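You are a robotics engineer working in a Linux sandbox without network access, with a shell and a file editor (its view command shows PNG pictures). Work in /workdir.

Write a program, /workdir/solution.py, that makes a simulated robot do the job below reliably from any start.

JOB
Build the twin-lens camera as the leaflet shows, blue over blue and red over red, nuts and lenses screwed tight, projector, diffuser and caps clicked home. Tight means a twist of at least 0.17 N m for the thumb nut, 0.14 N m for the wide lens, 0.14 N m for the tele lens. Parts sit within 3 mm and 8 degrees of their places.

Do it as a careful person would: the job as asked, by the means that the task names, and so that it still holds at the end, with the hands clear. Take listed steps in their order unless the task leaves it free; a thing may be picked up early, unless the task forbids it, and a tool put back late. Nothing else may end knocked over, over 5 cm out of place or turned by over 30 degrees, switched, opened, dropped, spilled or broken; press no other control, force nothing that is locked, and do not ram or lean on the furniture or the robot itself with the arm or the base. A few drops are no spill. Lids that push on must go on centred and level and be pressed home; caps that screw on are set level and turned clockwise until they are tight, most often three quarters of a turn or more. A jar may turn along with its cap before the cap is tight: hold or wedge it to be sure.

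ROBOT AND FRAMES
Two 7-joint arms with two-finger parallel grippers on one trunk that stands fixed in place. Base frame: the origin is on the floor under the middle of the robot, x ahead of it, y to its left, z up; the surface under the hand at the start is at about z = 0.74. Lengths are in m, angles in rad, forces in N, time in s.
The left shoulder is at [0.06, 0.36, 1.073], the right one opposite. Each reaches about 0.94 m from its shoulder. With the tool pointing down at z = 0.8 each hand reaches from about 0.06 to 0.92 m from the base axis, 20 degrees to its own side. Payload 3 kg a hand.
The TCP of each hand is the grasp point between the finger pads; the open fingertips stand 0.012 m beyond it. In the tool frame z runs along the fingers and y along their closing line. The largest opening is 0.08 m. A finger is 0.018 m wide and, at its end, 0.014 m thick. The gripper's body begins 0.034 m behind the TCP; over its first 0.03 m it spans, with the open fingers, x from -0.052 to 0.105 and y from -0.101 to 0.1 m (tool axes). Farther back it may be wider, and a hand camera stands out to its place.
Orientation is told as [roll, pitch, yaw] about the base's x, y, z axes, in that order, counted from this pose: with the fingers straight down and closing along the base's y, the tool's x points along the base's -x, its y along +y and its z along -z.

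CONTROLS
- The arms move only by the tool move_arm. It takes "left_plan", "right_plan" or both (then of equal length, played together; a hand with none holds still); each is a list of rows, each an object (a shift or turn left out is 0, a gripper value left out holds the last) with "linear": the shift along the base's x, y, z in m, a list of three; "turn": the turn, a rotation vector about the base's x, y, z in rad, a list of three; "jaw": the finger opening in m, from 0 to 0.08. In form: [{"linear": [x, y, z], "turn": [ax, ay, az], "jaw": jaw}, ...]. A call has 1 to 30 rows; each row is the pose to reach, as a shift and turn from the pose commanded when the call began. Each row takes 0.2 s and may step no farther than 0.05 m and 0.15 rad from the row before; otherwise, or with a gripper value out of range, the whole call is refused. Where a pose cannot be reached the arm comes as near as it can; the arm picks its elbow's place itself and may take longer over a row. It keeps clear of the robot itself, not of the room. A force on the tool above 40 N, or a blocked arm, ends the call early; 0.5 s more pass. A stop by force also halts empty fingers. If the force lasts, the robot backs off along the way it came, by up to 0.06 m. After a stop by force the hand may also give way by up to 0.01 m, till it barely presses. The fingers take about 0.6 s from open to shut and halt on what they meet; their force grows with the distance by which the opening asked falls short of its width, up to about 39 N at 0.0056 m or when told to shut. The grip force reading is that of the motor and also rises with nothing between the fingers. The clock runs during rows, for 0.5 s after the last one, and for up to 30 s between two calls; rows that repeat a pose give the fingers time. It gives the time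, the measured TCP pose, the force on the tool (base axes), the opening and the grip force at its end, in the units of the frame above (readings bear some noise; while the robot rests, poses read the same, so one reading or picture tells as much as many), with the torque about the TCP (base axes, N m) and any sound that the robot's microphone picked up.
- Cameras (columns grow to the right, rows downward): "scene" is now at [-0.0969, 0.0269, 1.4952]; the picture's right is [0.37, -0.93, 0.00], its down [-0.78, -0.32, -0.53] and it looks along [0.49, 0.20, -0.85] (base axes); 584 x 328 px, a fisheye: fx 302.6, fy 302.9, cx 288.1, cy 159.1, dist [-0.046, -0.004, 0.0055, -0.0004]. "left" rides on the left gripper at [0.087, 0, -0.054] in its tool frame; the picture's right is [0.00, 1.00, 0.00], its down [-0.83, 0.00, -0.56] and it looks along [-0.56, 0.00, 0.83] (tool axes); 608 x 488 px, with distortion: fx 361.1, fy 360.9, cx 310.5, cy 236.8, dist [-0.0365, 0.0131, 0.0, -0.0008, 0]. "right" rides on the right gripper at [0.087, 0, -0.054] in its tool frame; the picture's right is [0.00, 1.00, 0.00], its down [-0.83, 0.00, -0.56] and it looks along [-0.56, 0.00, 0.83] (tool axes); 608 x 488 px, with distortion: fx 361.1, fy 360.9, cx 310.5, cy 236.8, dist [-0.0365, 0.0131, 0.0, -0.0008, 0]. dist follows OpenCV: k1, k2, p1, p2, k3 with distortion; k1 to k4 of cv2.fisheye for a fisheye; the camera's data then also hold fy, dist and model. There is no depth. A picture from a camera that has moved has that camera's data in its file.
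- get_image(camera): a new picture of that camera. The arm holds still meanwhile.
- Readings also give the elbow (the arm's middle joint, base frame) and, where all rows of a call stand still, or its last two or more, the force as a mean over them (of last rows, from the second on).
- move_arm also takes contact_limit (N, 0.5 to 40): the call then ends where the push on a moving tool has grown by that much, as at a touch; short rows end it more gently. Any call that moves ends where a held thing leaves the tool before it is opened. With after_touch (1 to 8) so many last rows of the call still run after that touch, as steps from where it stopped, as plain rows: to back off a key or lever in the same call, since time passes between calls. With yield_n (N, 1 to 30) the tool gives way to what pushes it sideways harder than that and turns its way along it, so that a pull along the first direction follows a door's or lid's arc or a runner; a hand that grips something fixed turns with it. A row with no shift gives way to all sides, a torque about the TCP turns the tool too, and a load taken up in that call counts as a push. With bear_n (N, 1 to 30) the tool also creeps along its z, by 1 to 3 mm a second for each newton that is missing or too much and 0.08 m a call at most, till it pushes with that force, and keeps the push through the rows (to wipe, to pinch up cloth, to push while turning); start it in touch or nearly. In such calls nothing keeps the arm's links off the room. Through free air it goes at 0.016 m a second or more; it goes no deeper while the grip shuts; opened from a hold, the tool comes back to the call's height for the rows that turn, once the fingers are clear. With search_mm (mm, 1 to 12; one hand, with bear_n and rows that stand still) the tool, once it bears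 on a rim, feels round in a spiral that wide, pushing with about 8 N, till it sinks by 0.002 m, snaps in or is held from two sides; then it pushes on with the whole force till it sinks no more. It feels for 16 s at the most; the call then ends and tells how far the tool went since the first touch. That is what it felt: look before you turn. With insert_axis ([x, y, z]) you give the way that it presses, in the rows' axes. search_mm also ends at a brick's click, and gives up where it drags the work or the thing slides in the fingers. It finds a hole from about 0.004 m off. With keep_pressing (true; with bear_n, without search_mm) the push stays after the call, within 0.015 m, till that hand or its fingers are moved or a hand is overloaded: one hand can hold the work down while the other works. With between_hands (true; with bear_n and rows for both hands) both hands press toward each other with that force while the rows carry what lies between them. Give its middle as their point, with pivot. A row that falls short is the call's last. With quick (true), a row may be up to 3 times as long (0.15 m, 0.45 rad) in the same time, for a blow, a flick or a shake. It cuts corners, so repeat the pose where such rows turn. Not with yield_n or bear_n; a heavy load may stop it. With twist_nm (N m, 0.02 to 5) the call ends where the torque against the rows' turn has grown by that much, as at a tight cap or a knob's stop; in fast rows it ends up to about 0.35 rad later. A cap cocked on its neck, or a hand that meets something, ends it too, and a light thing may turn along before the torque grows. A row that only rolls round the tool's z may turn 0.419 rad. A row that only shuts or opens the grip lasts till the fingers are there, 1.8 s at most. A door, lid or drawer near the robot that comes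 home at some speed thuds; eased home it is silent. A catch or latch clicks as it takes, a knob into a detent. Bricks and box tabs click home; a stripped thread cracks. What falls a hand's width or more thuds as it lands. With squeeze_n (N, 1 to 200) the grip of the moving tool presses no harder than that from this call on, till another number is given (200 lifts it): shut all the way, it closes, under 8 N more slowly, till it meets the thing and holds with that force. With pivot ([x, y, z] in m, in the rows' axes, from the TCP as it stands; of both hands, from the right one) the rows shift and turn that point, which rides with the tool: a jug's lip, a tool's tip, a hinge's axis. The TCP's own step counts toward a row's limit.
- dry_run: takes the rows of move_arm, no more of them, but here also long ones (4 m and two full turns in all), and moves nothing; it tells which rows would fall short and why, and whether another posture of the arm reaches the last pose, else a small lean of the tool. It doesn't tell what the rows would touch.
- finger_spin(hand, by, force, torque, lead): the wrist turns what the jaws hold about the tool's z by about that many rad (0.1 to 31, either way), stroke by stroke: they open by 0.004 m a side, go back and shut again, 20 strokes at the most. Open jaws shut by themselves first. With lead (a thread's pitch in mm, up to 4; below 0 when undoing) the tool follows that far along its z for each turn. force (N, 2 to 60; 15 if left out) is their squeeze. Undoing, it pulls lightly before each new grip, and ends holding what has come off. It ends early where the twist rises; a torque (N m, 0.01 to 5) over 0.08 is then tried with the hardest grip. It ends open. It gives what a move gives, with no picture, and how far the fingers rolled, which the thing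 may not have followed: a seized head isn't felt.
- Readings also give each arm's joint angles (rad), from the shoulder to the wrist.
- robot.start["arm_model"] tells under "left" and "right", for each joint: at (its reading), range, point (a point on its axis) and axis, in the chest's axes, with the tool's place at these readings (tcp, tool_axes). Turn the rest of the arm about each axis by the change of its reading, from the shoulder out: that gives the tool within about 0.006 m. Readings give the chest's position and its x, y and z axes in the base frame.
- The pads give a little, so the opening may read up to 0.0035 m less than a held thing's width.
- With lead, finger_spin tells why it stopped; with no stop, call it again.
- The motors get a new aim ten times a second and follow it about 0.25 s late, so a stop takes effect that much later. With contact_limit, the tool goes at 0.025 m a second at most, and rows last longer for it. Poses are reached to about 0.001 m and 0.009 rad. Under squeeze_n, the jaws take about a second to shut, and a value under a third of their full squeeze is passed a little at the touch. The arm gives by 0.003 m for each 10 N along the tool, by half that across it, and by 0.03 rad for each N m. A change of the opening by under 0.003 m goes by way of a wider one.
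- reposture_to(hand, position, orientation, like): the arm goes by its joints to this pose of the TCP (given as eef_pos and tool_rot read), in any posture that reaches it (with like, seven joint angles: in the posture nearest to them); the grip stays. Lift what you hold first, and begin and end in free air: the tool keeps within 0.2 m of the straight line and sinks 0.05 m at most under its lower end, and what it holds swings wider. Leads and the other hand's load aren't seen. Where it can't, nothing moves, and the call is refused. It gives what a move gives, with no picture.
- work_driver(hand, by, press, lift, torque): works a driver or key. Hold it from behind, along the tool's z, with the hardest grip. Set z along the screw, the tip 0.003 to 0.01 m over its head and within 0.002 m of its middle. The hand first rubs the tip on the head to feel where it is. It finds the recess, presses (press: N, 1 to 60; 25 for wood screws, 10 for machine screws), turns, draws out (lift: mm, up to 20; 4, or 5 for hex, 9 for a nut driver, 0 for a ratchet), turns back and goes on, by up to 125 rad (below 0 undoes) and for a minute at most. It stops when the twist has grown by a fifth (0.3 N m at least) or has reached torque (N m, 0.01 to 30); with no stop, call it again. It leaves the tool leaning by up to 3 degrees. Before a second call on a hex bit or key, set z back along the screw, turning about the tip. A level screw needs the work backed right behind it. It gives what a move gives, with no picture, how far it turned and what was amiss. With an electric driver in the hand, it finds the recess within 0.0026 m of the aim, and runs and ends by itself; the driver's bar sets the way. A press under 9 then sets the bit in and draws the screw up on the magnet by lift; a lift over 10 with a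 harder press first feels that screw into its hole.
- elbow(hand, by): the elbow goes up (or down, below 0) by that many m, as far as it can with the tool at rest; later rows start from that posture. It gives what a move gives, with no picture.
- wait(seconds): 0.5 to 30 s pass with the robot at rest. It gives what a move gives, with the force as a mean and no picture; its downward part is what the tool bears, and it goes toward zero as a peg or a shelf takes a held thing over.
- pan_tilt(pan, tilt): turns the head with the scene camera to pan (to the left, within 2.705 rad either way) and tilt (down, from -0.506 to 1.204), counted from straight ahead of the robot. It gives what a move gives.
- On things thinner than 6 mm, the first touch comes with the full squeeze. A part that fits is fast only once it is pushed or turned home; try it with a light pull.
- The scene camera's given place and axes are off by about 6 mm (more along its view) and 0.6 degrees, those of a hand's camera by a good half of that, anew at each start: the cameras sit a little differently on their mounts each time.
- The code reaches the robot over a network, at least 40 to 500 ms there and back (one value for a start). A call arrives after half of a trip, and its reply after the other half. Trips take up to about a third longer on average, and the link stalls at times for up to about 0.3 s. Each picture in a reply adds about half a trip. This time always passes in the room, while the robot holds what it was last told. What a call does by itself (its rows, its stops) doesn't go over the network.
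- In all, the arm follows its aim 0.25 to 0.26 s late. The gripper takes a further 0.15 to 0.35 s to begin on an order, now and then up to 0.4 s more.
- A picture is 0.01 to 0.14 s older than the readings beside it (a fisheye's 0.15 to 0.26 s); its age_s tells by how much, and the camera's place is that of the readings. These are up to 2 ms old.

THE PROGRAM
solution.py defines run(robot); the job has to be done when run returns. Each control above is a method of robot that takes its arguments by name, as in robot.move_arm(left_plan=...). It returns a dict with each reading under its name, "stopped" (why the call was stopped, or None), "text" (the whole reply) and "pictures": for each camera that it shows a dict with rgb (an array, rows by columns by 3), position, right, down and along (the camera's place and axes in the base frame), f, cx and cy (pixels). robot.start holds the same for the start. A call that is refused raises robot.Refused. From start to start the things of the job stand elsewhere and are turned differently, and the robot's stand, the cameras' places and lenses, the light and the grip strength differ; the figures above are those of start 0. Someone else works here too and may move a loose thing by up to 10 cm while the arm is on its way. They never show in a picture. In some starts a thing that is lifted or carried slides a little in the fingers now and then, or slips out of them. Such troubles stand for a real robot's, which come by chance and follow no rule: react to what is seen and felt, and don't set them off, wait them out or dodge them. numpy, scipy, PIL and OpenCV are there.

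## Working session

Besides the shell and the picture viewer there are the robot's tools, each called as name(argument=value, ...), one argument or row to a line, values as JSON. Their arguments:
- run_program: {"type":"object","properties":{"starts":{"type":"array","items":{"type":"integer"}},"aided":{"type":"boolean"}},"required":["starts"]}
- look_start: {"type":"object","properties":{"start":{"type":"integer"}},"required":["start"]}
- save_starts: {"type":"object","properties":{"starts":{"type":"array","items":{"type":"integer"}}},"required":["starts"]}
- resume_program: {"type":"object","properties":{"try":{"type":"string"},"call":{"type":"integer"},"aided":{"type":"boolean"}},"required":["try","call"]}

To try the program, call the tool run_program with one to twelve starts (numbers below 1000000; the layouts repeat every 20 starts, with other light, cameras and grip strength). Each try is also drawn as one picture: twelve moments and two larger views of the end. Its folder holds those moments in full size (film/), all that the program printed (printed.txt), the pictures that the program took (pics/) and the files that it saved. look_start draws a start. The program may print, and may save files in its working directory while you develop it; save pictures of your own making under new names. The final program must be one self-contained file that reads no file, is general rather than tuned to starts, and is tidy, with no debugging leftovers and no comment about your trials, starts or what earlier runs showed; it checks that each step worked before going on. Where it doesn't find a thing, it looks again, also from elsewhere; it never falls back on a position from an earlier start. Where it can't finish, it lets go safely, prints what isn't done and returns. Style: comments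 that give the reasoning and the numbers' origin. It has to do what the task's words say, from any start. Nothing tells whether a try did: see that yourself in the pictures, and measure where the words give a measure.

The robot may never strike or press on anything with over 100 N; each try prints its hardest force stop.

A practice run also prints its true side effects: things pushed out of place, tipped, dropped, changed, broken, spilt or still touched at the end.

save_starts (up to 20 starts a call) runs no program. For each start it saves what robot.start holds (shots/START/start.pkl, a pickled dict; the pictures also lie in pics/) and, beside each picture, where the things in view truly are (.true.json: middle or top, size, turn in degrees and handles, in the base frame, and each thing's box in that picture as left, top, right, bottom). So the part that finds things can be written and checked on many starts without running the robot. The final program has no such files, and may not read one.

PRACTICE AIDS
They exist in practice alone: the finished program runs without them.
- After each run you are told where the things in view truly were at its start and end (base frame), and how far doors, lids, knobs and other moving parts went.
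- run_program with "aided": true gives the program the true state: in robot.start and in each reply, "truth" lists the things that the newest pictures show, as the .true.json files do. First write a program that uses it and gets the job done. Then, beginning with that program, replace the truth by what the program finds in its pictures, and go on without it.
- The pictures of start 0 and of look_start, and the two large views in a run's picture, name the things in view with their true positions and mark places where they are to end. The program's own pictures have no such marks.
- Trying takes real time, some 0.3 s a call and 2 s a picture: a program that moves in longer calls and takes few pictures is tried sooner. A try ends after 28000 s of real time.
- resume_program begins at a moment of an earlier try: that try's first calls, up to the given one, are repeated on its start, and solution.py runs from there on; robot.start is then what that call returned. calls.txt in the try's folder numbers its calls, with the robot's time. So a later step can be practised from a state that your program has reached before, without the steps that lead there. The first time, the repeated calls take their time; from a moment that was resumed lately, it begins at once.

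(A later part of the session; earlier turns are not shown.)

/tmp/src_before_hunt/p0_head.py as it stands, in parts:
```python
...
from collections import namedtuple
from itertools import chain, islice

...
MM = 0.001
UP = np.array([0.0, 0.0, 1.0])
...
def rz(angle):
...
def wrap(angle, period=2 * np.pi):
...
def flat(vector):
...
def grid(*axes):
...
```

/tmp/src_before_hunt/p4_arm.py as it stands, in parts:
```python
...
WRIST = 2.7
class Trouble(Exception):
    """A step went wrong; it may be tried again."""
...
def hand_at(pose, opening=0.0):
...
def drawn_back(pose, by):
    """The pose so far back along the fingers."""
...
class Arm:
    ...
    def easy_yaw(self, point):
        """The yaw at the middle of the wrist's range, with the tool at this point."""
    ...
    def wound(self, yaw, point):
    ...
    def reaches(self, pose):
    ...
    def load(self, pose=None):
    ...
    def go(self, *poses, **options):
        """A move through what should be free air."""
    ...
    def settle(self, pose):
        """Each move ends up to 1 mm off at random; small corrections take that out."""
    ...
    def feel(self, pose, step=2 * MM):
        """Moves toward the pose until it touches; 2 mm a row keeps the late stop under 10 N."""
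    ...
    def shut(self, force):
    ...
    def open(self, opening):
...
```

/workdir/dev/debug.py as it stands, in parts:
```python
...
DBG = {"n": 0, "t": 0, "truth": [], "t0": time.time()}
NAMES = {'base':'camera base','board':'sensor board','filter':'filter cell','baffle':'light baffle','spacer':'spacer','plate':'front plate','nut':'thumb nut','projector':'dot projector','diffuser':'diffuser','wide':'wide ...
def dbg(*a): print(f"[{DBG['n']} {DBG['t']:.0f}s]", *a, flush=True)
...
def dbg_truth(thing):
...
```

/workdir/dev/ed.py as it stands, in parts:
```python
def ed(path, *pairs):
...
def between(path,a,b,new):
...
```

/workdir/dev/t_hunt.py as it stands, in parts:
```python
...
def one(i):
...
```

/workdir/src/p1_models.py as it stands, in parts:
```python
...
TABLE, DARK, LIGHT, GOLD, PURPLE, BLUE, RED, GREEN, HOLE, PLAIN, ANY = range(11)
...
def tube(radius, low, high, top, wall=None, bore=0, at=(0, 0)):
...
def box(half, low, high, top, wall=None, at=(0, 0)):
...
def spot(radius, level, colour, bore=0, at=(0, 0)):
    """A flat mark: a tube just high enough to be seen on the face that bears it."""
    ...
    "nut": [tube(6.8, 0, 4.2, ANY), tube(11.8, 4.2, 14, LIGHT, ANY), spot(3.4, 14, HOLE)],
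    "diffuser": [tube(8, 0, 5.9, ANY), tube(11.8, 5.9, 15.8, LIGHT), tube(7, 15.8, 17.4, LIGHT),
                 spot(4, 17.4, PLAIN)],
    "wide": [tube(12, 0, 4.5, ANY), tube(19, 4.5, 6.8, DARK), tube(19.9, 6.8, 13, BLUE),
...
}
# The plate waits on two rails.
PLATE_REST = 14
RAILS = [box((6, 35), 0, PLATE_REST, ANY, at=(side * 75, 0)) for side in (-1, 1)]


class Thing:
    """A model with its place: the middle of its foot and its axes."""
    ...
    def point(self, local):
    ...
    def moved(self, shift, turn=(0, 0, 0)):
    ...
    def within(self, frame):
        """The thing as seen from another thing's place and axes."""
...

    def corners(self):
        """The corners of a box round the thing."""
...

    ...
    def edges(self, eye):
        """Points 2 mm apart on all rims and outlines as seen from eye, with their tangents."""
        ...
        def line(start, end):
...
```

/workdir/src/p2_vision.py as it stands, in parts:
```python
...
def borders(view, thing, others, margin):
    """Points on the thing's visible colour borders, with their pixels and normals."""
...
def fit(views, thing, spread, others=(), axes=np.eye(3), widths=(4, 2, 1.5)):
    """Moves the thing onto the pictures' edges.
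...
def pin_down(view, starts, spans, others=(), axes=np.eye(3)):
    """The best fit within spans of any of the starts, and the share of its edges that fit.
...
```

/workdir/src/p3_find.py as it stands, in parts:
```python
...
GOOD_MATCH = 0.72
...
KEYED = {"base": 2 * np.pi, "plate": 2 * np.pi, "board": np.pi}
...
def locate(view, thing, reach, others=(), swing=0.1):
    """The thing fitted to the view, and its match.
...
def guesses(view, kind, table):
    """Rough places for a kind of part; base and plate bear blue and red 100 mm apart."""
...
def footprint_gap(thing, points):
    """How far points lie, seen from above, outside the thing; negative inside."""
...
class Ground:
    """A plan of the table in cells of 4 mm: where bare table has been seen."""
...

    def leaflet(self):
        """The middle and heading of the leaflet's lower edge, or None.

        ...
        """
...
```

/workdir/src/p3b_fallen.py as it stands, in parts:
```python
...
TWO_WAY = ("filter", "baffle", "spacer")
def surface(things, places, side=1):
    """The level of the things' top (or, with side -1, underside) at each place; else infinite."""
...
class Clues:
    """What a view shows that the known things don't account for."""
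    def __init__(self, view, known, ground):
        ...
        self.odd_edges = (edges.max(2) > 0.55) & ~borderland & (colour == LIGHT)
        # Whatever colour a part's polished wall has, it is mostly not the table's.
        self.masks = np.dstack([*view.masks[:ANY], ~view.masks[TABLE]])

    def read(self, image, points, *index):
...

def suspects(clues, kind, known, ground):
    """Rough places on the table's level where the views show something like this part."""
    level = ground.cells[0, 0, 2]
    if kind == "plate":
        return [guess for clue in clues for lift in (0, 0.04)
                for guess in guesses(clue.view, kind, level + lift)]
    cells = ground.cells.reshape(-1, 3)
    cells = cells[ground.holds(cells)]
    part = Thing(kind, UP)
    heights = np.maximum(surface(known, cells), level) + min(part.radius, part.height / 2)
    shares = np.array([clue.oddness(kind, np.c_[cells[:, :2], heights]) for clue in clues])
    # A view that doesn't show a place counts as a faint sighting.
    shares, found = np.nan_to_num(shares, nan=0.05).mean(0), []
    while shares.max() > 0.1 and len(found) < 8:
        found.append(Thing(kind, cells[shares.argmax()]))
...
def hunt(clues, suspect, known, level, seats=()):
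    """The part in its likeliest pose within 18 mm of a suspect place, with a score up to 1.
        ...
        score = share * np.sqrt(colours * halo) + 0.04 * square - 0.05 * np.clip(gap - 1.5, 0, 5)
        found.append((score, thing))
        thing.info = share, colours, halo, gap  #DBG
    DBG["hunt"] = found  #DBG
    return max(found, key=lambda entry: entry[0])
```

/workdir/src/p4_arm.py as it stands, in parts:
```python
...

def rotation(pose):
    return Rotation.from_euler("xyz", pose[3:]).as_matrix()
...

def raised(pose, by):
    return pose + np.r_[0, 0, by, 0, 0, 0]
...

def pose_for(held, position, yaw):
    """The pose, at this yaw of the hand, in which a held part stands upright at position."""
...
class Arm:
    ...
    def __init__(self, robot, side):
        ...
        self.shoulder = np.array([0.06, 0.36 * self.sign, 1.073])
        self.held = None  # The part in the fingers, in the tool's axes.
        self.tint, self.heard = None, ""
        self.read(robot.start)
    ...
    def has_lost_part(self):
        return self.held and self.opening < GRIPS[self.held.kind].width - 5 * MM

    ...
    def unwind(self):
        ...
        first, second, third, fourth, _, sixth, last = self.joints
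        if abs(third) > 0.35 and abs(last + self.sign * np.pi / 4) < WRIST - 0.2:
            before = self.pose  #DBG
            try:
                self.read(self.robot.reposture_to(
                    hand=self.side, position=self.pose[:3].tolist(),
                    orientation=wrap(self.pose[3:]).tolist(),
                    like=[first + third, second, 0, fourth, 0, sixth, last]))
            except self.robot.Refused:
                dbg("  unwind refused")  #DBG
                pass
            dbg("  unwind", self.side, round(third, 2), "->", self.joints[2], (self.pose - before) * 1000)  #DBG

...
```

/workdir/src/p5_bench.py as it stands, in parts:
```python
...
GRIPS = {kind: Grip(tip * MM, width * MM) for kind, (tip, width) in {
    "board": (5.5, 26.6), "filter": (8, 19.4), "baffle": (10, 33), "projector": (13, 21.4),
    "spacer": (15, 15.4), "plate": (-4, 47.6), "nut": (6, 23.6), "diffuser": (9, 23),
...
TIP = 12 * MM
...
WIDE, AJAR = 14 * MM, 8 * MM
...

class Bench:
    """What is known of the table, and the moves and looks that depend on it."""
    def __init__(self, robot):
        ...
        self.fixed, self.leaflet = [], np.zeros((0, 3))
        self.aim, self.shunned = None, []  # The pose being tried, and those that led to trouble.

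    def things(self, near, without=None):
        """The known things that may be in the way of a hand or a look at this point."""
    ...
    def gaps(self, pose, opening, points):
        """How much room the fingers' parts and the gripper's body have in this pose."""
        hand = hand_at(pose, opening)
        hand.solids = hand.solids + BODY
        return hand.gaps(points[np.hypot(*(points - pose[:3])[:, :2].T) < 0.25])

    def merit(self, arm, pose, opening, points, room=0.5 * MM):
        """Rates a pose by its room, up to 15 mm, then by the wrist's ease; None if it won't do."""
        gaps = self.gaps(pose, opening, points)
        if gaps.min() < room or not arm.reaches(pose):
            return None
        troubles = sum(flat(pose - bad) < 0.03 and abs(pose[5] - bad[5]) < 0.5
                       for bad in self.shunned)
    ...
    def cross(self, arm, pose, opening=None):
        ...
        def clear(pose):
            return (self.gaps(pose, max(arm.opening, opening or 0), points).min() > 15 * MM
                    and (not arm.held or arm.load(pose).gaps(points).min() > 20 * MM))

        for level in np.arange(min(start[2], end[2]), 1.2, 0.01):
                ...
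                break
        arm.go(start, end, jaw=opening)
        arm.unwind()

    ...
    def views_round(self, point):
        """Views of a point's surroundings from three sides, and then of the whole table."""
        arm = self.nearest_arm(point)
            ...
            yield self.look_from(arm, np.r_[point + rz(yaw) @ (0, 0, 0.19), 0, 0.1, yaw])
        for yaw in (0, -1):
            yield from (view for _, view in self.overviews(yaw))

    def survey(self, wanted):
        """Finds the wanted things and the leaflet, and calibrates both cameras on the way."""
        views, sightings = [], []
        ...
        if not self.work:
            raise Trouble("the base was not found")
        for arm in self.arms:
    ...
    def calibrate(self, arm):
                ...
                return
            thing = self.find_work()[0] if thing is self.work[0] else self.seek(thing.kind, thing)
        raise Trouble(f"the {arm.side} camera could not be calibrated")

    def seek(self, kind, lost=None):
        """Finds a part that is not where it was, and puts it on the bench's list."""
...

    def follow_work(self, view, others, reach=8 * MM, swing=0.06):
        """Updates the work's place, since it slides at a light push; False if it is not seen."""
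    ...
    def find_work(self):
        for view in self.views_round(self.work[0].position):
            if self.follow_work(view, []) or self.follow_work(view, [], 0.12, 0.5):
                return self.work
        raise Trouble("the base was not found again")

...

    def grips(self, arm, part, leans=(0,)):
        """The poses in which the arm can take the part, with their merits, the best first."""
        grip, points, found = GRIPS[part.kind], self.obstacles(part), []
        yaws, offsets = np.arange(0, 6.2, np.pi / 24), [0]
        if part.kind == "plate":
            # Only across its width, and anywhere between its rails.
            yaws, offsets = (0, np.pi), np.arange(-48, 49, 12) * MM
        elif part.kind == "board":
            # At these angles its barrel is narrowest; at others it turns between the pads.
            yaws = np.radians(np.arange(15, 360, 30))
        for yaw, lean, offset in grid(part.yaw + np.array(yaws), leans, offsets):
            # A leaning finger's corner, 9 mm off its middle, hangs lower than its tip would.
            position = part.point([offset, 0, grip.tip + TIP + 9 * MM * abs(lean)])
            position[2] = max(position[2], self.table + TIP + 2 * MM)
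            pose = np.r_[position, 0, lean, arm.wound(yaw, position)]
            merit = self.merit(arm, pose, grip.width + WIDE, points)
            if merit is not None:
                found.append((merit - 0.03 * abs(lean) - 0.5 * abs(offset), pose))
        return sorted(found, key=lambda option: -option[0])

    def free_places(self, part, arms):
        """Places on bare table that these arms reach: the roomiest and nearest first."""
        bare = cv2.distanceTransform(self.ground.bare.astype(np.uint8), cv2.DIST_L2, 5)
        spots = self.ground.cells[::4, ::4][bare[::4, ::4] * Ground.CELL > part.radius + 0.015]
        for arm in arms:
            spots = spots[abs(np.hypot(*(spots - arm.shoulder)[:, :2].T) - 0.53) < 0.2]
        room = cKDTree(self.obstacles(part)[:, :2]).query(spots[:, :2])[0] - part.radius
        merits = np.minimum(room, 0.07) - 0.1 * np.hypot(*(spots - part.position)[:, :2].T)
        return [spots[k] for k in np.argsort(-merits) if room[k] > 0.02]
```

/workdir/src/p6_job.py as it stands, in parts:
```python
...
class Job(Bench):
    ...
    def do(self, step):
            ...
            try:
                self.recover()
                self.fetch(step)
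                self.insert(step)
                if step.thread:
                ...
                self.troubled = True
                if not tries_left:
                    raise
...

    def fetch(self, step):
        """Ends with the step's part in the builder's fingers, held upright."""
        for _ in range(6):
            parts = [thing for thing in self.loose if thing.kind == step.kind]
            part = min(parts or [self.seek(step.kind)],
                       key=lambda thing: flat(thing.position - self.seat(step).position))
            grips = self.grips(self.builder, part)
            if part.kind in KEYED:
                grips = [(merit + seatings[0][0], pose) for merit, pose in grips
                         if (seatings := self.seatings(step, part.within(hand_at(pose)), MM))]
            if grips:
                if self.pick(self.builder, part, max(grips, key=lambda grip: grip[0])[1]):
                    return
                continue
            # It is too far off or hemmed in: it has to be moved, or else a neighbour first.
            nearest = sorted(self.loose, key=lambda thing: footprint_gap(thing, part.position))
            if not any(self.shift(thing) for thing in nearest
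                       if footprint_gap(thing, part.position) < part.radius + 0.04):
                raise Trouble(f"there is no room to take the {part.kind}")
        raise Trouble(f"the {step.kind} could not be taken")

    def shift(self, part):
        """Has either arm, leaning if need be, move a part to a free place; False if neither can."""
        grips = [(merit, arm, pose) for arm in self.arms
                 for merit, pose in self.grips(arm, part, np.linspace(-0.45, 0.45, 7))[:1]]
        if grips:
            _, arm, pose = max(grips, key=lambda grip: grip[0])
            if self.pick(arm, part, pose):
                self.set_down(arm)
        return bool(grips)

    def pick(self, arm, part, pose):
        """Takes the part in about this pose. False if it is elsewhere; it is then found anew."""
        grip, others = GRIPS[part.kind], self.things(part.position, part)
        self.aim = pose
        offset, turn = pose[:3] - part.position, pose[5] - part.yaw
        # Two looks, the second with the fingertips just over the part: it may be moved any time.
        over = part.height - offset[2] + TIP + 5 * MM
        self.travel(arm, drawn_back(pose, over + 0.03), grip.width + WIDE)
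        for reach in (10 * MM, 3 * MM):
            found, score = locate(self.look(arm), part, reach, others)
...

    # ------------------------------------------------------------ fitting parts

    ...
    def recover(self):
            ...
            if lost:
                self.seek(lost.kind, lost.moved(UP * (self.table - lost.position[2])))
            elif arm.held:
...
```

```bash
cd /workdir/dev; cat > /tmp/e5.py <<'EOF'
from ed import *
ed('p1_models.py','''[tube(8, 0, 5.9, ANY), tube(11.8, 5.9, 15.8, LIGHT), tube(7, 15.8, 17.4, LIGHT),
                 spot(4, 17.4, PLAIN)],''','''[tube(8, 0, 5.4, ANY), tube(11.8, 5.4, 15.4, LIGHT), tube(6, 15.4, 17.8, LIGHT),
                 spot(4, 17.8, PLAIN)],''',
'''# The plate waits on two rails.''','''# The plate waits on two rails, which a flat bar joins.''',
'''at=(side * 75, 0)) for side in (-1, 1)]
''','''at=(side * 75, 0)) for side in (-1, 1)]
RAILS.append(box((75, 7), 0, 4, ANY))
''',
'''    def corners(self):''','''    def extent(self, directions):
        """How far the thing reaches along each direction, counted from the frame's origin."""
        local = directions @ self.axes
        level, along = local[..., :2], local[..., 2]
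        return directions @ self.position + np.max([
            level @ s.centre + np.maximum(s.low * along, s.high * along)
            + (s.radius * np.linalg.norm(level, axis=-1) if s.radius else abs(level) @ s.half)
            for s in self.solids], 0)

    @property
    def bottom(self):
        return -self.extent(-UP)

    def corners(self):''')
ed('p3b_fallen.py',
'''        # Whatever colour a part's polished wall has, it is mostly not the table's.
        self.masks = np.dstack([*view.masks[:ANY], ~view.masks[TABLE]])''',
'''        # A polished wall may mirror the table, but more often it doesn't.
        self.masks = np.dstack([*view.masks[:ANY], 1 - view.masks[TABLE] / 2]).astype(np.float16)''',
'''    # A view that doesn't show a place counts as a faint sighting.
    shares, found = np.nan_to_num(shares, nan=0.05).mean(0), []
    while shares.max() > 0.1 and len(found) < 8:''','''    # Of places that are equally odd, those that more views show come first.
    shares, found = np.nansum(shares, 0) / (np.isfinite(shares).sum(0) + 0.5), []
    while shares.max() > 0.1 and len(found) < 12:''',
'''        found.append((score, thing))
''','''        count = sum(len(borders(view, thing, known, 3)[0]) for view in views)
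        found.append(((score - 0.3) * count, score, thing))
''',
'''    DBG["hunt"] = found  #DBG
    return max(found, key=lambda entry: entry[0])''','''    DBG["hunt"] = found  #DBG
    # Of two poses with the same outline, the one that accounts for more edges is the true one.
    return max(found, key=lambda entry: entry[0])[1:]''')
ed('p4_arm.py',
'''        self.held = None  # The part in the fingers, in the tool's axes.
''','''        self.held, self.width = None, 0  # The held part in the tool's axes, and its width there.
''',
'self.opening < GRIPS[self.held.kind].width - 5 * MM','self.opening < self.width - 5 * MM',
'''        if abs(third) > 0.35 and abs(last + self.sign * np.pi / 4) < WRIST - 0.2:
''','''        if (abs(third) > 0.35 and abs(last + self.sign * np.pi / 4) < WRIST - 0.2
                and abs(self.pose[4]) < 0.3):
''',
'''            try:
                self.read(self.robot.reposture_to(''','''            with suppress(self.robot.Refused):
                self.read(self.robot.reposture_to(''',
'''            except self.robot.Refused:
                dbg("  unwind refused")  #DBG
                pass
''','',
'''def rotation(pose):''','''class Missing(Trouble):
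    """A thing was not found, though it was looked for from everywhere."""


def rotation(pose):''',
'''def raised(pose, by):''','''def gripper_at(pose, opening):
    hand = hand_at(pose, opening)
    return Thing("gripper", hand.position, hand.axes, hand.solids + BODY)


def raised(pose, by):''',
'''def pose_for(held''','''def depth_in_hand(part, pose):
    """How far the hand must draw back from the pose till its fingertips are clear of the part."""
    back = rotation(pose)[:, 2]
    return part.extent(back) - pose[:3] @ back + TIP


def pose_for(held''')
ed('p0_head.py','from itertools import chain, islice','from contextlib import suppress\nfrom itertools import chain, islice')
ed('p5_bench.py',
'''class Bench:''','''def landing(held):
    """The hand's pitch for setting a held part down, and how far from upright it will then lie.

    The gripper may lean till it is 4 mm nearer the table than the part is. A part that gets well
    within its tipping angle that way will stand; any other is laid on its side.
    """
    pitches = np.arange(-0.6, 1.15, 0.01)
    downs = np.c_[-np.sin(pitches), 0 * pitches, np.cos(pitches)]
    gripper = gripper_at(np.zeros(6), 0).within(hand_at(np.zeros(6)))
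    free = gripper.extent(downs) < held.extent(downs) + 4 * MM
    tilts = np.arccos(np.clip(-downs @ held.axes[:, 2], -1, 1))
    if held.kind in TWO_WAY:
        tilts = np.minimum(tilts, np.pi - tilts)
    foot = held.solids[0].radius or held.solids[0].half.min()
    best = np.argmin(tilts + 9 * ~free)
    if tilts[best] < 0.7 * np.arctan(foot / (0.55 * held.height)):
        return pitches[best], tilts[best], 0
    best = np.argmin(abs(tilts - np.pi / 2) + 9 * ~free)
    return pitches[best], abs(tilts[best] - np.pi / 2), np.pi / 2


class Bench:''',
'''        self.aim, self.shunned = None, []  # The pose being tried, and those that led to trouble.
''','''        self.aim, self.shunned = None, []  # The pose being tried, and those that led to trouble.
        self.seats = []  # Where a part that slips from the fingers may drop into place.
''',
'''        hand = hand_at(pose, opening)
        hand.solids = hand.solids + BODY
        return hand.gaps(points[np.hypot(*(points - pose[:3])[:, :2].T) < 0.25])
''','''        near = np.hypot(*(points - drawn_back(pose, 0.1)[:3])[:, :2].T) < 0.25
        return gripper_at(pose, opening).gaps(points[near])
''',
'''        gaps = self.gaps(pose, opening, points)
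        if gaps.min() < room or not arm.reaches(pose):
            return None
''','''        if not arm.reaches(pose) or gripper_at(pose, opening).bottom < self.table - MM / 2:
            return None
        gaps = self.gaps(pose, opening, points)
        if gaps.min() < room:
            return None
''',
'''            return (self.gaps(pose, max(arm.opening, opening or 0), points).min() > 15 * MM
                    and (not arm.held or arm.load(pose).gaps(points).min() > 20 * MM))
''','''            moving = [gripper_at(pose, 0.08)] + [arm.load(pose)] * bool(arm.held)
            return (min(thing.bottom for thing in moving) > self.table + 10 * MM
                    and self.gaps(pose, max(arm.opening, opening or 0), points).min() > 15 * MM
                    and all(load.gaps(points).min() > 20 * MM for load in moving[1:]))
''',
'''        arm.go(start, end, jaw=opening)
''','''        # Whatever falls from the hand rolls on at the hand's speed, so parts go at 0.1 m/s.
        arm.go(start, end, jaw=opening, step=0.02 if arm.held else 0.045)
''',
'''        """Views of a point's surroundings from three sides, and then of the whole table."""''',
'''        """Views of a point's surroundings from three sides."""''',
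'''        for yaw in (0, -1):
            yield from (view for _, view in self.overviews(yaw))

    def survey''','''
    def survey''',
'''else self.seek(thing.kind, thing)''','''else self.seek_anew(thing)''',
'''        for view in self.views_round(self.work[0].position):
            if self.follow_work(view, []) or''','''        overviews = (view for yaw in (0, -1) for _, view in self.overviews(yaw))
        for view in chain(self.views_round(self.work[0].position), overviews):
            if self.follow_work(view, []) or''',
'''raise Trouble("the base was not found again")''','''raise Missing("the base was not found again")''',
'''raise Trouble("the base was not found")''','''raise Missing("the base was not found")''')
between('p5_bench.py','    def seek(self','    def follow_work','''    def sites(self, kind, first):
        """Places at which to look closely for a part: this one, then any odd ones on the table."""
        yield np.r_[first[:2], self.table]
        for yaw in (0, -1):
            known = self.loose + self.work + self.fixed
            clues = [Clues(view, known, self.ground) for _, view in self.overviews(yaw)]
            yield from (np.r_[suspect.position[:2], self.table]
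                        for suspect in suspects(clues, kind, known, self.ground)[:4])

    def seek(self, kind, first):
        """Finds a part that is not on the bench's list, however it lies, and puts it there."""
        for site in self.sites(kind, first):
            views = list(self.views_round(site))
            if flat(site - self.work[0].position) < 0.2:
                any(self.follow_work(view, []) for view in views)
            known = self.loose + self.work + self.fixed
            clues = [Clues(view, known, self.ground) for view in views]
            seats, best = [seat for seat in self.seats if seat.kind == kind], (0, None)
            # Parts score 0.6 to 0.95 in their true poses, and other things under 0.5.
            for suspect in suspects(clues, kind, known, self.ground):
                if best[0] < 0.7 and flat(suspect.position - site) < 0.13:
                    best = max(best, hunt(clues, suspect, known, self.table, seats),
                               key=lambda found: found[0])
                    dbg("seek", kind, suspect.position[:2] * 1000, round(best[0], 2), best[1].middle * 1000, round(np.degrees(best[1].tilt)), dbg_truth(best[1]))  #DBG
            score, part = best
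            if score > 0.52:
                if part.tilt < 0.01 and abs(part.position[2] - self.table) < 2.5 * MM:
                    part = Thing(kind, [*part.position[:2], self.table], rz(part.yaw))
                self.loose.append(part)
                return part
        raise Missing(f"no {kind} was found")

    def seek_anew(self, part):
        self.loose.remove(part)
        return self.seek(part.kind, part.middle)

    def stands(self, part):
        """Whether the part is upright on the table, or the plate level on the table or its rails."""
        return part.tilt < 0.01 and part.position[2] < self.table + (PLATE_REST + 2) * MM

''')
between('p5_bench.py','    def grips(self','    def free_places','''    def grips(self, arm, part, leans=(0,)):
        """The ways to take a part from above: merit, pose and width; the best come first."""
        grip, points, found = GRIPS[part.kind], self.obstacles(part), []
        yaws, offsets = np.arange(0, 6.2, np.pi / 24), [0]
        if part.kind == "plate":
            # Only across its width, and anywhere between its rails.
            yaws, offsets = (0, np.pi), np.arange(-48, 49, 12) * MM
        elif part.kind == "board":
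            # At these angles its barrel is narrowest; at others it turns between the pads.
            yaws = np.radians(np.arange(15, 360, 30))
        for yaw, lean, offset in grid(yaws, leans, offsets):
            # A leaning finger's corner, 9 mm off its middle, hangs lower than its tip would.
            position = part.point([offset, 0, grip.tip + TIP + 9 * MM * abs(lean)])
            turn = Rotation.from_matrix(part.axes) * Rotation.from_euler("yz", (lean, yaw))
            roll, pitch, yaw = turn.as_euler("xyz")
            pose = np.r_[position, roll, pitch, arm.wound(yaw, position)]
            pose = raised(pose, max(0, self.table + MM - hand_at(pose, grip.width + WIDE).bottom))
            merit = self.merit(arm, pose, grip.width + WIDE, points)
            if merit is not None:
                found.append((merit - 0.03 * abs(lean) - 0.5 * abs(offset), pose, grip.width))
        return sorted(found, key=lambda option: -option[0])

    def rescues(self, arm, part):
        """The ways to take a small part however it lies: across its axis or by its ends, a board
        also by its edges. Those come first after which it can be set down most nearly upright."""
        tops = part.middle + grid(*[np.arange(-60, 61, 5) * MM] * 2, [0])
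        tops[:, 2] = surface(self.things(part.middle, part), tops)
        points = np.vstack([self.obstacles(part), tops[np.isfinite(tops[:, 2])]])
        own, found = part.edges(part.middle + UP)[0], []
        level = min(part.axes.T[:2], key=lambda axis: abs(axis[2]))
        for yaw in np.arctan2(level[1], level[0]) + np.arange(24) * np.pi / 12:
            # How nearly the closing line runs along each of the part's axes.
            along = abs(rz(yaw)[:, 1] @ part.axes)
            holds = [(GRIPS[part.kind].width, share, along[2]) for share in (0.5, 0.75)]
            holds += [(part.height, 0.5, flat(along))]
            if part.kind == "board":
                holds += [(2 * part.solids[0].half[0], 0.1, np.sqrt(1.000001 - max(along[:2]) ** 2))]
            # The pads square a part that is up to 0.2 rad askew. The fingertips go 3 or 7 mm
            # past its middle.
            for width, share, skew in (hold for hold in holds if hold[2] < 0.2):
                for pitch, depth in grid(np.arange(-0.6, 0.7, 0.1), (3 * MM, 7 * MM)):
                    middle = part.point(UP * part.height * share)
                    pose = drawn_back(np.r_[middle, 0, pitch, arm.wound(yaw, middle)], TIP - depth)
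                    merit = self.merit(arm, pose, width + WIDE, points)
                    if merit is not None and self.gaps(pose, width + AJAR, own).min() > 0:
                        _, left, rest = landing(part.within(hand_at(pose)))
                        merit += 5 * depth - 0.1 * (rest + skew + left) - 0.01 * abs(pitch)
                        found.append((merit, pose, width))
        return sorted(found, key=lambda option: -option[0])

''')
ed('p6_job.py',
'''            try:
                self.recover()
                self.fetch(step)''','''            try:
                self.seats = [self.seat(step).moved(UP * step.thread * MM)]
                self.recover()
                self.fetch(step)''',
'''                if not tries_left:''','''                if not tries_left or isinstance(trouble, Missing):''')
between('p6_job.py','    def fetch(self','    # ------------------------------------------------------------ fitting','''    def fetch(self, step):
        """Ends with the step's part in the builder's fingers, held upright."""
        for _ in range(8):
            parts = [thing for thing in self.loose if thing.kind == step.kind]
            # One that has fallen comes first: it may lie in the way.
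            part = min(parts or [self.seek(step.kind, self.work[0].position)], key=lambda thing: (
                self.stands(thing), flat(thing.position - self.seat(step).position)))
            ready = self.stands(part) or part.kind == "plate"
            grips = self.grips(self.builder, part) if ready else []
            if part.kind in KEYED:
                grips = [(merit + seatings[0][0], pose, width) for merit, pose, width in grips
                         if (seatings := self.seatings(step, part.within(hand_at(pose)), MM))]
            if grips:
                if self.pick(self.builder, part, *max(grips, key=lambda grip: grip[0])[1:]):
                    return
                continue
            # It is too far off, hemmed in or fallen: it has to be moved, or else a neighbour first.
            nearest = sorted(self.loose, key=lambda thing: (
                thing is not part, footprint_gap(thing, part.middle)))
            if not any(self.shift(thing) for thing in nearest
                       if thing is part or footprint_gap(thing, part.middle) < part.radius + 0.04):
                raise Trouble(f"there is no room to take the {part.kind}")
        raise Trouble(f"the {step.kind} could not be taken")

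    def shift(self, part):
        """Has either arm, leaning if need be, move a part to a free place; False if neither can."""
        options = [(arm, *grip) for arm in self.arms for grip in (
            self.grips(arm, part, np.linspace(-0.45, 0.45, 7))
            if self.stands(part) or part.kind == "plate" else self.rescues(arm, part))[:1]]
        if options:
            arm, _, pose, width = max(options, key=lambda option: option[1])
            dbg("  shift", arm.side, part.kind, round(np.degrees(part.tilt)), np.degrees(pose[3:]), width * 1000, np.degrees(landing(part.within(hand_at(pose)))))  #DBG
            if self.pick(arm, part, pose, width):
                self.set_down(arm)
        return bool(options)

    def sight(self, arm, part, reach, least=GOOD_MATCH):
        """The part as a new picture shows it within reach (m) of its place, or None."""
        view, others = self.look(arm), self.things(part.position, part)
        if self.stands(part):
            found, score = locate(view, part, reach, others)
        else:
            # The colours of a fallen part are less sure than its edges, of which half must fit.
            found, share = pin_down(view, [part], (reach, reach, 0, 0, 0, 0), others)
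            score = share / 0.5 * GOOD_MATCH
        dbg("  pick", part.kind, (found.position - part.position) * 1000, round(score, 2), dbg_truth(found))  #DBG
        return found if score > least else None

    def pick(self, arm, part, pose, width):
        """Takes the part in about this pose. False if it is elsewhere; it is then found anew."""
        self.aim = pose
        offset, turn = pose[:3] - part.position, pose[5] - part.yaw
        # Two looks, the second with the fingertips just over the part: it may be moved any time.
        over = depth_in_hand(part, pose) + 5 * MM
        self.travel(arm, drawn_back(pose, over + 0.03), width + WIDE)
        for reach in (10 * MM, 3 * MM):
            found = self.sight(arm, part, reach)
            if not found:
                self.seek_anew(part)
                return False
            self.loose[self.loose.index(part)], part = found, found
            pose = np.r_[part.position + offset, pose[3:5],
                         pose[5] + wrap(part.yaw + turn - pose[5], np.pi / 2)]
            if reach > 3 * MM:
                arm.go(drawn_back(pose, over))
        arm.settle(drawn_back(pose, over))
        if arm.feel(pose, 3 * MM):
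            # Within 2.5 mm of the aim it is the table or the part's own foot.
            short = np.linalg.norm(arm.pose[:3] - pose[:3])
            if short > 2.5 * MM:
                raise Trouble(f"the hand met something beside the {part.kind}")
            pose = drawn_back(pose, short + 1.5 * MM)
        arm.settle(pose)
        arm.shut(FIRM)
        found = self.sight(arm, part, 2 * MM, 0.5) if self.stands(part) else part
        if abs(arm.opening - width + MM) > 3 * MM or not found:
            raise Trouble(f"the {part.kind} is not well between the fingers")
        self.loose.remove(part)
        arm.held, arm.width = found.within(hand_at(arm.pose)), width
        # The pads centre the part along their closing line.
        arm.held.position[1] -= arm.held.middle[1]
        dbg("  held", found.within(hand_at(arm.pose)).position * 1000, arm.opening, dbg_truth(found))  #DBG
        arm.go(raised(arm.pose, 0.02), step=0.01)
        return True

    def set_down(self, arm):
        """Sets the held part, upright if it can, on a free place where the builder can take it."""
        part, points = arm.load(), self.obstacles()
        pitch, left, rest = landing(arm.held)

        def resting(place, yaw):
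            pose = np.r_[0, 0, 0, 0, pitch, yaw]
            lowest = min(arm.load(pose).bottom, gripper_at(pose, arm.width + AJAR).bottom)
            return pose + np.r_[(place - arm.load(pose).middle)[:2], place[2] - lowest, 0, 0, 0]

        # Leaning far, the wrist has less of its turn left.
        turns = np.arange(-2.4, 2.5, 0.3) * (1 if pitch < 0.6 else 0.6)
        for place in self.free_places(part, {arm, self.builder})[:120]:
            poses = [resting(place, arm.easy_yaw(place) + turn) for turn in turns]
            merits = [self.merit(arm, pose, arm.width + AJAR, points) for pose in poses]
            options = [(merit, pose) for merit, pose in zip(merits, poses) if merit is not None]
            if options and self.grips(self.builder, Thing(part.kind, place)):
                break
        else:
            raise Trouble(f"there is no free place for the {part.kind}")
        self.aim = pose = max(options, key=lambda option: option[0])[1]
        dbg("  set down", arm.side, part.kind, pose[:3] * 1000, np.degrees(np.r_[pose[3:], left, rest]))  #DBG
        self.travel(arm, raised(pose, 0.025))
        spare = gripper_at(pose, arm.width + AJAR).bottom - self.table
        arm.feel(raised(pose, -min(spare, 6 * MM)))
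        part = arm.load()
        if rest or left > 0.1:
            self.loose.append(part)
            self.let_go(arm, part)
            self.seek_anew(part)
        else:
            self.loose.append(Thing(part.kind, [*part.position[:2], self.table], rz(part.yaw)))
            self.let_go(arm, part)

    def let_go(self, arm, part):
        arm.open(arm.width + AJAR)
        arm.go(drawn_back(arm.pose, depth_in_hand(part, arm.pose) + 0.02), step=0.015)

''')
ed('p6_job.py','self.seek(lost.kind, lost.moved(UP * (self.table - lost.position[2])))','self.seek(lost.kind, lost.middle)')
EOF
./py /tmp/e5.py; sed -i 's/F=sorted(DBG\[.hunt.\],key=lambda f:-f\[0\])/F=[f[1:] for f in sorted(DBG["hunt"],key=lambda f:-f[0])]/' t_hunt.py
(./py t_hunt.py 0 1 2 3 4 5 6 7 9 11 12 13 14 15 16 > /tmp/h1.txt 2>&1 & ./py t_hunt.py 18 19 20 21 22 23 24 25 26 27 28 29 30 31 32 33 > /tmp/h2.txt 2>&1; wait); cat /tmp/h1.txt /tmp/h2.txt | cut -c1-130
```

```text
 0 nut        90 rank 0/12 d  1 sh 0.51  9s OK 0.73 (0.79 0.86 1.00 0.6) t91 | bad: 0.61 (0.66 0.89 0.98 0.9) t87
 1 nut         0 rank 0/6 d  0 sh 0.69  8s OK 0.89 (0.89 0.95 0.96 0.2) t0 | bad: 0.49 (0.60 0.94 0.95 3.9) t180
 2 diffuser  180 rank 0/12 d  1 sh 0.73  8s OK 0.84 (0.83 0.94 1.00 1.1) t180 | bad: 0.93 (0.93 0.95 0.99 1.8) t0
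 3 wide       90 rank 0/9 d  3 sh 0.73 13s OK 0.73 (0.77 0.91 0.99 1.0) t92 | bad: 0.44 (0.48 0.88 0.95 0.0) t82
 4 tele        0 rank 0/9 d  1 sh 0.70 11s OK 0.83 (0.84 0.91 0.98 0.3) t0 | bad: 0.50 (0.76 0.62 0.99 4.1) t180
 5 spacer      0 rank 2/12 d  1 sh 0.38  6s OK 0.74 (0.79 0.80 1.00 0.4) t0 | bad: 0.54 (0.61 0.80 1.00 0.7) t17
 6 spacer      0 rank 0/12 d  7 sh 0.54  6s OK 0.79 (0.80 0.90 0.96 0.3) t0 | bad: 0.52 (0.56 0.92 0.95 1.4) t16
 7 nut        90 rank 0/12 d  3 sh 0.57  8s OK 0.66 (0.69 0.89 1.00 0.0) t96 | bad: 0.55 (0.62 0.80 0.97 0.3) t88
 9 baffle      0 rank 0/3 d  7 sh 0.40  6s OK 0.87 (0.90 0.97 0.88 0.6) t0 | bad: 0.43 (0.49 0.92 0.90 1.9) t21
11 projector 180 rank 0/12 d  1 sh 0.76  8s OK 0.69 (0.76 0.77 0.95 0.0) t180 | bad: 0.35 (0.53 0.52 0.82 0.7) t144
12 spacer      0 rank 3/12 d  6 sh 0.58  5s OK 0.74 (0.81 0.86 0.88 0.4) t0 | bad: 0.66 (0.71 0.91 0.95 1.0) t11
13 spacer      0 rank 5/12 d  1 sh 0.43  5s OK 0.62 (0.66 0.80 1.00 0.6) t0 | bad: 0.57 (0.64 0.79 1.00 0.9) t13
14 nut        28 rank 0/12 d  0 sh 0.72  7s OK 0.76 (0.85 0.96 0.84 0.5) t27 | bad: 0.47 (0.58 0.95 0.86 2.5) t153
15 nut        41 rank 0/12 d  3 sh 0.73  7s OK 0.83 (0.90 0.95 0.90 1.0) t40 | bad: 0.61 (0.65 0.94 0.91 1.1) t140
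16 filter      0 rank 0/1 d  6 sh 0.28  6s OK 0.88 (0.90 0.88 1.00 0.1) t0 | bad: 0.46 (0.53 0.77 0.97 1.5) t23
18 baffle      0 rank 0/4 d  8 sh 0.41  6s OK 0.92 (0.95 0.95 0.89 0.6) t0 | bad: 0.49 (0.55 0.90 0.91 1.7) t16
19 baffle     90 rank 0/10 d  8 sh 0.73  7s OK 0.95 (0.98 0.99 0.95 0.3) t89 | bad: 0.47 (0.51 0.96 0.92 0.9) t72
20 projector 180 rank 0/12 d  2 sh 0.73  8s OK 0.75 (0.81 0.77 1.00 0.3) t180 | bad: 0.48 (0.64 0.69 0.94 2.4) t167
21 spacer      0 rank 9/12 d  1 sh 0.48  5s OK 0.75 (0.77 0.87 0.98 0.0) t0 | bad: 0.56 (0.62 0.85 0.96 1.2) t16
22 spacer      0 rank 4/12 d  2 sh 0.42  5s OK 0.67 (0.71 0.80 1.00 1.2) t0 | bad: 0.53 (0.59 0.80 1.00 0.9) t22
23 nut        15 rank 11/12 d 12 sh 0.27  7s OK 0.74 (0.85 0.99 0.77 0.2) t13 | bad: 0.59 (0.63 0.99 0.79 1.9) t0
24 nut         0 rank 0/12 d  1 sh 0.70  7s OK 0.88 (0.87 0.95 0.99 0.1) t0 | bad: 0.45 (0.57 0.95 1.00 4.3) t180
25 diffuser   93 rank 0/6 d  1 sh 0.66  9s OK 0.88 (0.91 0.92 1.00 0.6) t91 | bad: 0.63 (0.65 0.94 0.99 0.9) t76
26 wide       90 rank 0/8 d  3 sh 0.75 13s OK 0.66 (0.69 0.94 0.96 0.0) t93 | bad: 0.28 (0.34 0.75 0.95 0.6) t62
27 tele        0 rank 5/12 d 24 sh 0.25 11s OK 0.60 (0.62 0.87 0.96 1.2) t0 | bad: 0.33 (0.37 0.83 0.97 0.4) t13
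28 baffle     34 rank 0/4 d  5 sh 0.53  6s OK 0.92 (0.94 0.99 0.97 1.6) t33 | bad: 0.50 (0.55 0.90 0.92 0.3) t51
29 baffle     57 rank 0/7 d  4 sh 0.78  6s OK 0.64 (0.75 1.00 0.74 0.8) t56 | bad: 0.36 (0.45 0.99 0.75 2.0) t70
30 projector  90 rank 1/12 d  2 sh 0.79  8s OK 0.80 (0.86 0.90 0.97 0.4) t92 | bad: 0.57 (0.64 0.86 0.95 1.4) t103
31 spacer     90 rank 0/12 d 12 sh 0.73  5s OK 0.78 (0.82 0.97 0.94 0.1) t89 | bad: 0.46 (0.50 0.98 0.92 1.8) t92
32 spacer      0 rank 5/12 d  2 sh 0.39  5s OK 0.73 (0.79 0.78 0.99 0.7) t0 | bad: 0.59 (0.64 0.84 0.99 1.3) t15
33 nut         0 rank 0/12 d  1 sh 0.69  7s OK 0.86 (0.85 0.96 0.98 0.4) t0 | bad: 0.46 (0.54 0.95 1.00 3.8) t180
```

```bash
cd /workdir/dev; cat > /tmp/e6.py <<'EOF'
from ed import *
ed('p3b_fallen.py','''def suspects(clues, kind, known, ground):
    """Rough places on the table's level where the views show something like this part."""
    level = ground.cells[0, 0, 2]
    if kind == "plate":
        return [guess for clue in clues for lift in (0, 0.04)
                for guess in guesses(clue.view, kind, level + lift)]
    cells = ground.cells.reshape(-1, 3)
    cells = cells[ground.holds(cells)]
''','''def suspects(clues, kind, known, cells):
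    """Where, among these cells of the table, the views show something like this part."""
    level = cells[0, 2]
    if kind == "plate":
        return [guess for lift in (0, 0.04) for clue in clues
                for guess in guesses(clue.view, kind, level + lift)
                if np.hypot(*(cells - guess.position)[:, :2].T).min() < Ground.CELL]
''','len(found) < 12','len(found) < 8')
ed('p3_find.py','''    def leaflet(self):''','''    def around(self, point, radius):
        cells = self.cells.reshape(-1, 3)
        return cells[self.holds(cells) & (np.hypot(*(cells - point)[:, :2].T) < radius)]

    def leaflet(self):''')
ed('p5_bench.py','''            yield from (np.r_[suspect.position[:2], self.table]
                        for suspect in suspects(clues, kind, known, self.ground)[:4])''',
'''            for suspect in suspects(clues, kind, known, self.ground.around(first, 2))[:4]:
                yield np.r_[suspect.position[:2], self.table]''',
'''            for suspect in suspects(clues, kind, known, self.ground):
                if best[0] < 0.7 and flat(suspect.position - site) < 0.13:''',
'''            for suspect in suspects(clues, kind, known, self.ground.around(site, 0.13)):
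                if best[0] < 0.7:''')
EOF
./py /tmp/e6.py; sed -i 's/S=suspects(C,x\[.kind.\],K,g)/S=suspects(C,x["kind"],K,g.around(x["at"],.13))/' t_hunt.py
cat > x_topple.py <<'EOF'


def topple(job, step, rng):
    job.fetch(step); arm = job.builder
    pitch, points = rng.uniform(0.9, 1.35), job.obstacles()
    for place in job.free_places(arm.load(), {arm})[:200]:
        poses = [np.r_[place + UP * rng.uniform(0.055, 0.075), 0, pitch, arm.easy_yaw(place) + t] for t in rng.uniform(-1.4, 1.4, 5)]
        poses = [p for p in poses if job.merit(arm, p, 0.08, points, 8 * MM) is not None and job.ground.holds(place + grid((-.09, .09), (-.09, .09), [0])).all()]
        if poses: break
    else:
        return job.set_down(arm)
    job.travel(arm, poses[0]); lost = arm.load()
    arm.open(0.08); arm.go(drawn_back(arm.pose, 0.05)); job.look(arm)
    dbg("TOPPLED", step.kind, [(np.array(t["centre"]) * 1000, t["tilt"]) for t in DBG["truth"] if t["name"] == NAMES[step.kind] and flat(lost.position - t["centre"]) < .1])
    job.seek(step.kind, lost.middle)
_do = Job.do
def do(job, step):
    rng = DBG.setdefault("rng", np.random.default_rng(int(job.arms[0].robot.start["left_eef_pos"][0] * 1e4)))
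    twin = sum(t.kind == step.kind for t in job.work)
    if step.kind != "plate" and not twin:
        try: topple(job, step, rng)
        except Missing: raise
        except Trouble as t: dbg("topple failed", t); job.troubled = True
    _do(job, step)
Job.do = do
EOF
cd /workdir; ./build.sh dev/x_topple.py
```

```text
1914 solution.py
```

run_program(
  starts=[136,137],
  aided=true,
)

```text
start 136: the program crashed; ended at 0 s after 0 calls; force stops 0; side effects: none; picture: runs/027_start136/film.png
truly, at the start (base frame, m): camera base middle [0.584, 0.017, 0.771], turned 28.0 degrees; sensor board middle [0.537, 0.494, 0.747], turned 121.0 degrees; light baffle middle [0.409, 0.223, 0.751], turned 80.0 degrees; spacer middle [0.724, -0.14, 0.755], turned 145.0 degrees; sensor board middle [0.417, 0.331, 0.747], turned -23.0 degrees; filter cell middle [0.609, 0.143, 0.747], turned 84.0 degrees; light baffle middle [0.421, 0.068, 0.751], turned -22.0 degrees; spacer middle [0.595, -0.371, 0.755], turned 144.0 degrees; front plate middle [0.586, 0.31, 0.759], turned -75.0 degrees; thumb nut middle [0.514, -0.114, 0.747], turned 96.0 degrees; thumb nut middle [0.643, -0.223, 0.747], turned 158.0 degrees; dot projector middle [0.447, -0.207, 0.753], turned 162.0 degrees; diffuser middle [0.58, -0.269, 0.749], turned 69.0 degrees; wide lens middle [0.585, -0.153, 0.76], turned -142.0 degrees; lens cap middle [0.375, -0.241, 0.746], turned 2.0 degrees; tele lens middle [0.723, -0.308, 0.77], turned 49.0 degrees
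truly, at the end (base frame, m): camera base middle [0.584, 0.017, 0.771], turned 28.0 degrees; sensor board middle [0.537, 0.494, 0.747], turned 121.0 degrees; light baffle middle [0.409, 0.223, 0.751], turned 80.0 degrees; spacer middle [0.724, -0.14, 0.755], turned 145.0 degrees; sensor board middle [0.417, 0.331, 0.747], turned -23.0 degrees; filter cell middle [0.609, 0.143, 0.747], turned 84.0 degrees; light baffle middle [0.421, 0.068, 0.751], turned -22.0 degrees; spacer middle [0.595, -0.371, 0.755], turned 144.0 degrees; front plate middle [0.586, 0.31, 0.759], turned -75.0 degrees; thumb nut middle [0.514, -0.114, 0.747], turned 96.0 degrees; thumb nut middle [0.643, -0.223, 0.747], turned 158.0 degrees; dot projector middle [0.447, -0.207, 0.753], turned 162.0 degrees; diffuser middle [0.58, -0.269, 0.749], turned 69.0 degrees; wide lens middle [0.585, -0.153, 0.76], turned -142.0 degrees; lens cap middle [0.375, -0.241, 0.746], turned 2.0 degrees; tele lens middle [0.723, -0.308, 0.77], turned 49.0 degrees
Traceback (most recent call last):
  File "solution.py", line 1888, in run
    _run(Log(robot))
    ~~~~^^^^^^^^^^^^
  File "solution.py", line 1830, in run
    job.prepare()
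    ~~~~~~~~~~~^^
  File "solution.py", line 1439, in prepare
    self.survey(["base"] + [step.kind for step in STEPS])
    ~~~~~~~~~~~^^^^^^^^^^^^^^^^^^^^^^^^^^^^^^^^^^^^^^^^^^
  File "solution.py", line 1224, in survey
    for arm, view in self.overviews(yaw):
                     ~~~~~~~~~~~~~~^^^^^
  File "solution.py", line 1211, in overviews
    yield arm, self.look_from(arm, pose)
               ~~~~~~~~~~~~~~^^^^^^^^^^^
  File "solution.py", line 1197, in look_from
    self.travel(arm, pose, opening)
    ~~~~~~~~~~~^^^^^^^^^^^^^^^^^^^^
  File "solution.py", line 1153, in travel
    self.park(other)
    ~~~~~~~~~^^^^^^^
  File "solution.py", line 1182, in park
    self.cross(arm, np.r_[0.6, 0.38 * arm.sign, self.table + 0.34, 0, 0, -arm.sign * np.pi / 2])
    ~~~~~~~~~~^^^^^^^^^^^^^^^^^^^^^^^^^^^^^^^^^^^^^^^^^^^^^^^^^^^^^^^^^^^^^^^^^^^^^^^^^^^^^^^^^^
  File "solution.py", line 1174, in cross
    if all(clear(pose) for pose in start + shares * (end - start)):
       ~~~^^^^^^^^^^^^^^^^^^^^^^^^^^^^^^^^^^^^^^^^^^^^^^^^^^^^^^^^
  File "solution.py", line 1174, in <genexpr>
    if all(clear(pose) for pose in start + shares * (end - start)):
           ~~~~~^^^^^^
  File "solution.py", line 1167, in clear
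    moving = [gripper_at(pose, 0.08)] + [arm.load(pose)] * bool(arm.held)
                                         ~~~~~~~~^^^^^^
  File "solution.py", line 969, in load
    return self.held.on(hand_at(self.pose if pose is None else pose))
           ^^^^^^^^^^^^
AttributeError: 'NoneType' object has no attribute 'on'

start 137: the program crashed; ended at 0 s after 0 calls; force stops 0; side effects: none; picture: runs/027_start137/film.png
truly, at the start (base frame, m): camera base middle [0.516, 0.207, 0.771], turned -96.0 degrees; sensor board middle [0.356, 0.518, 0.747], turned 54.0 degrees; filter cell middle [0.551, 0.362, 0.747], turned 7.0 degrees; light baffle middle [0.512, 0.42, 0.751], turned -5.0 degrees; spacer middle [0.448, -0.006, 0.755], turned 54.0 degrees; sensor board middle [0.505, 0.629, 0.747], turned -123.0 degrees; filter cell middle [0.604, 0.129, 0.747], turned -53.0 degrees; light baffle middle [0.676, 0.271, 0.751], turned -21.0 degrees; spacer middle [0.494, 0.354, 0.755], turned 145.0 degrees; front plate middle [0.656, 0.512, 0.759], turned -89.0 degrees; thumb nut middle [0.39, 0.098, 0.747], turned 34.0 degrees; thumb nut middle [0.653, 0.135, 0.747], turned -144.0 degrees; dot projector middle [0.422, 0.183, 0.753], turned 102.0 degrees; diffuser middle [0.437, -0.09, 0.749], turned -89.0 degrees; wide lens middle [0.511, -0.184, 0.76], turned 27.0 degrees; lens cap middle [0.389, 0.306, 0.746], turned 150.0 degrees
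truly, at the end (base frame, m): camera base middle [0.516, 0.207, 0.771], turned -96.0 degrees; sensor board middle [0.356, 0.518, 0.747], turned 54.0 degrees; filter cell middle [0.551, 0.362, 0.747], turned 7.0 degrees; light baffle middle [0.512, 0.42, 0.751], turned -5.0 degrees; spacer middle [0.448, -0.006, 0.755], turned 54.0 degrees; sensor board middle [0.505, 0.629, 0.747], turned -123.0 degrees; filter cell middle [0.604, 0.129, 0.747], turned -53.0 degrees; light baffle middle [0.676, 0.271, 0.751], turned -21.0 degrees; spacer middle [0.494, 0.354, 0.755], turned 145.0 degrees; front plate middle [0.656, 0.512, 0.759], turned -89.0 degrees; thumb nut middle [0.39, 0.098, 0.747], turned 34.0 degrees; thumb nut middle [0.653, 0.135, 0.747], turned -144.0 degrees; dot projector middle [0.422, 0.183, 0.753], turned 102.0 degrees; diffuser middle [0.437, -0.09, 0.749], turned -89.0 degrees; wide lens middle [0.511, -0.184, 0.76], turned 27.0 degrees; lens cap middle [0.389, 0.306, 0.746], turned 150.0 degrees
Traceback (most recent call last):
  File "solution.py", line 1888, in run
    _run(Log(robot))
    ~~~~^^^^^^^^^^^^
  File "solution.py", line 1830, in run
    job.prepare()
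    ~~~~~~~~~~~^^
  File "solution.py", line 1439, in prepare
    self.survey(["base"] + [step.kind for step in STEPS])
    ~~~~~~~~~~~^^^^^^^^^^^^^^^^^^^^^^^^^^^^^^^^^^^^^^^^^^
  File "solution.py", line 1224, in survey
    for arm, view in self.overviews(yaw):
                     ~~~~~~~~~~~~~~^^^^^
  File "solution.py", line 1211, in overviews
    yield arm, self.look_from(arm, pose)
               ~~~~~~~~~~~~~~^^^^^^^^^^^
  File "solution.py", line 1197, in look_from
    self.travel(arm, pose, opening)
    ~~~~~~~~~~~^^^^^^^^^^^^^^^^^^^^
  File "solution.py", line 1153, in travel
    self.park(other)
    ~~~~~~~~~^^^^^^^
  File "solution.py", line 1182, in park
    self.cross(arm, np.r_[0.6, 0.38 * arm.sign, self.table + 0.34, 0, 0, -arm.sign * np.pi / 2])
    ~~~~~~~~~~^^^^^^^^^^^^^^^^^^^^^^^^^^^^^^^^^^^^^^^^^^^^^^^^^^^^^^^^^^^^^^^^^^^^^^^^^^^^^^^^^^
  File "solution.py", line 1174, in cross
    if all(clear(pose) for pose in start + shares * (end - start)):
       ~~~^^^^^^^^^^^^^^^^^^^^^^^^^^^^^^^^^^^^^^^^^^^^^^^^^^^^^^^^
  File "solution.py", line 1174, in <genexpr>
    if all(clear(pose) for pose in start + shares * (end - start)):
           ~~~~~^^^^^^
  File "solution.py", line 1167, in clear
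    moving = [gripper_at(pose, 0.08)] + [arm.load(pose)] * bool(arm.held)
                                         ~~~~~~~~^^^^^^
  File "solution.py", line 969, in load
    return self.held.on(hand_at(self.pose if pose is None else pose))
           ^^^^^^^^^^^^
AttributeError: 'NoneType' object has no attribute 'on'
```

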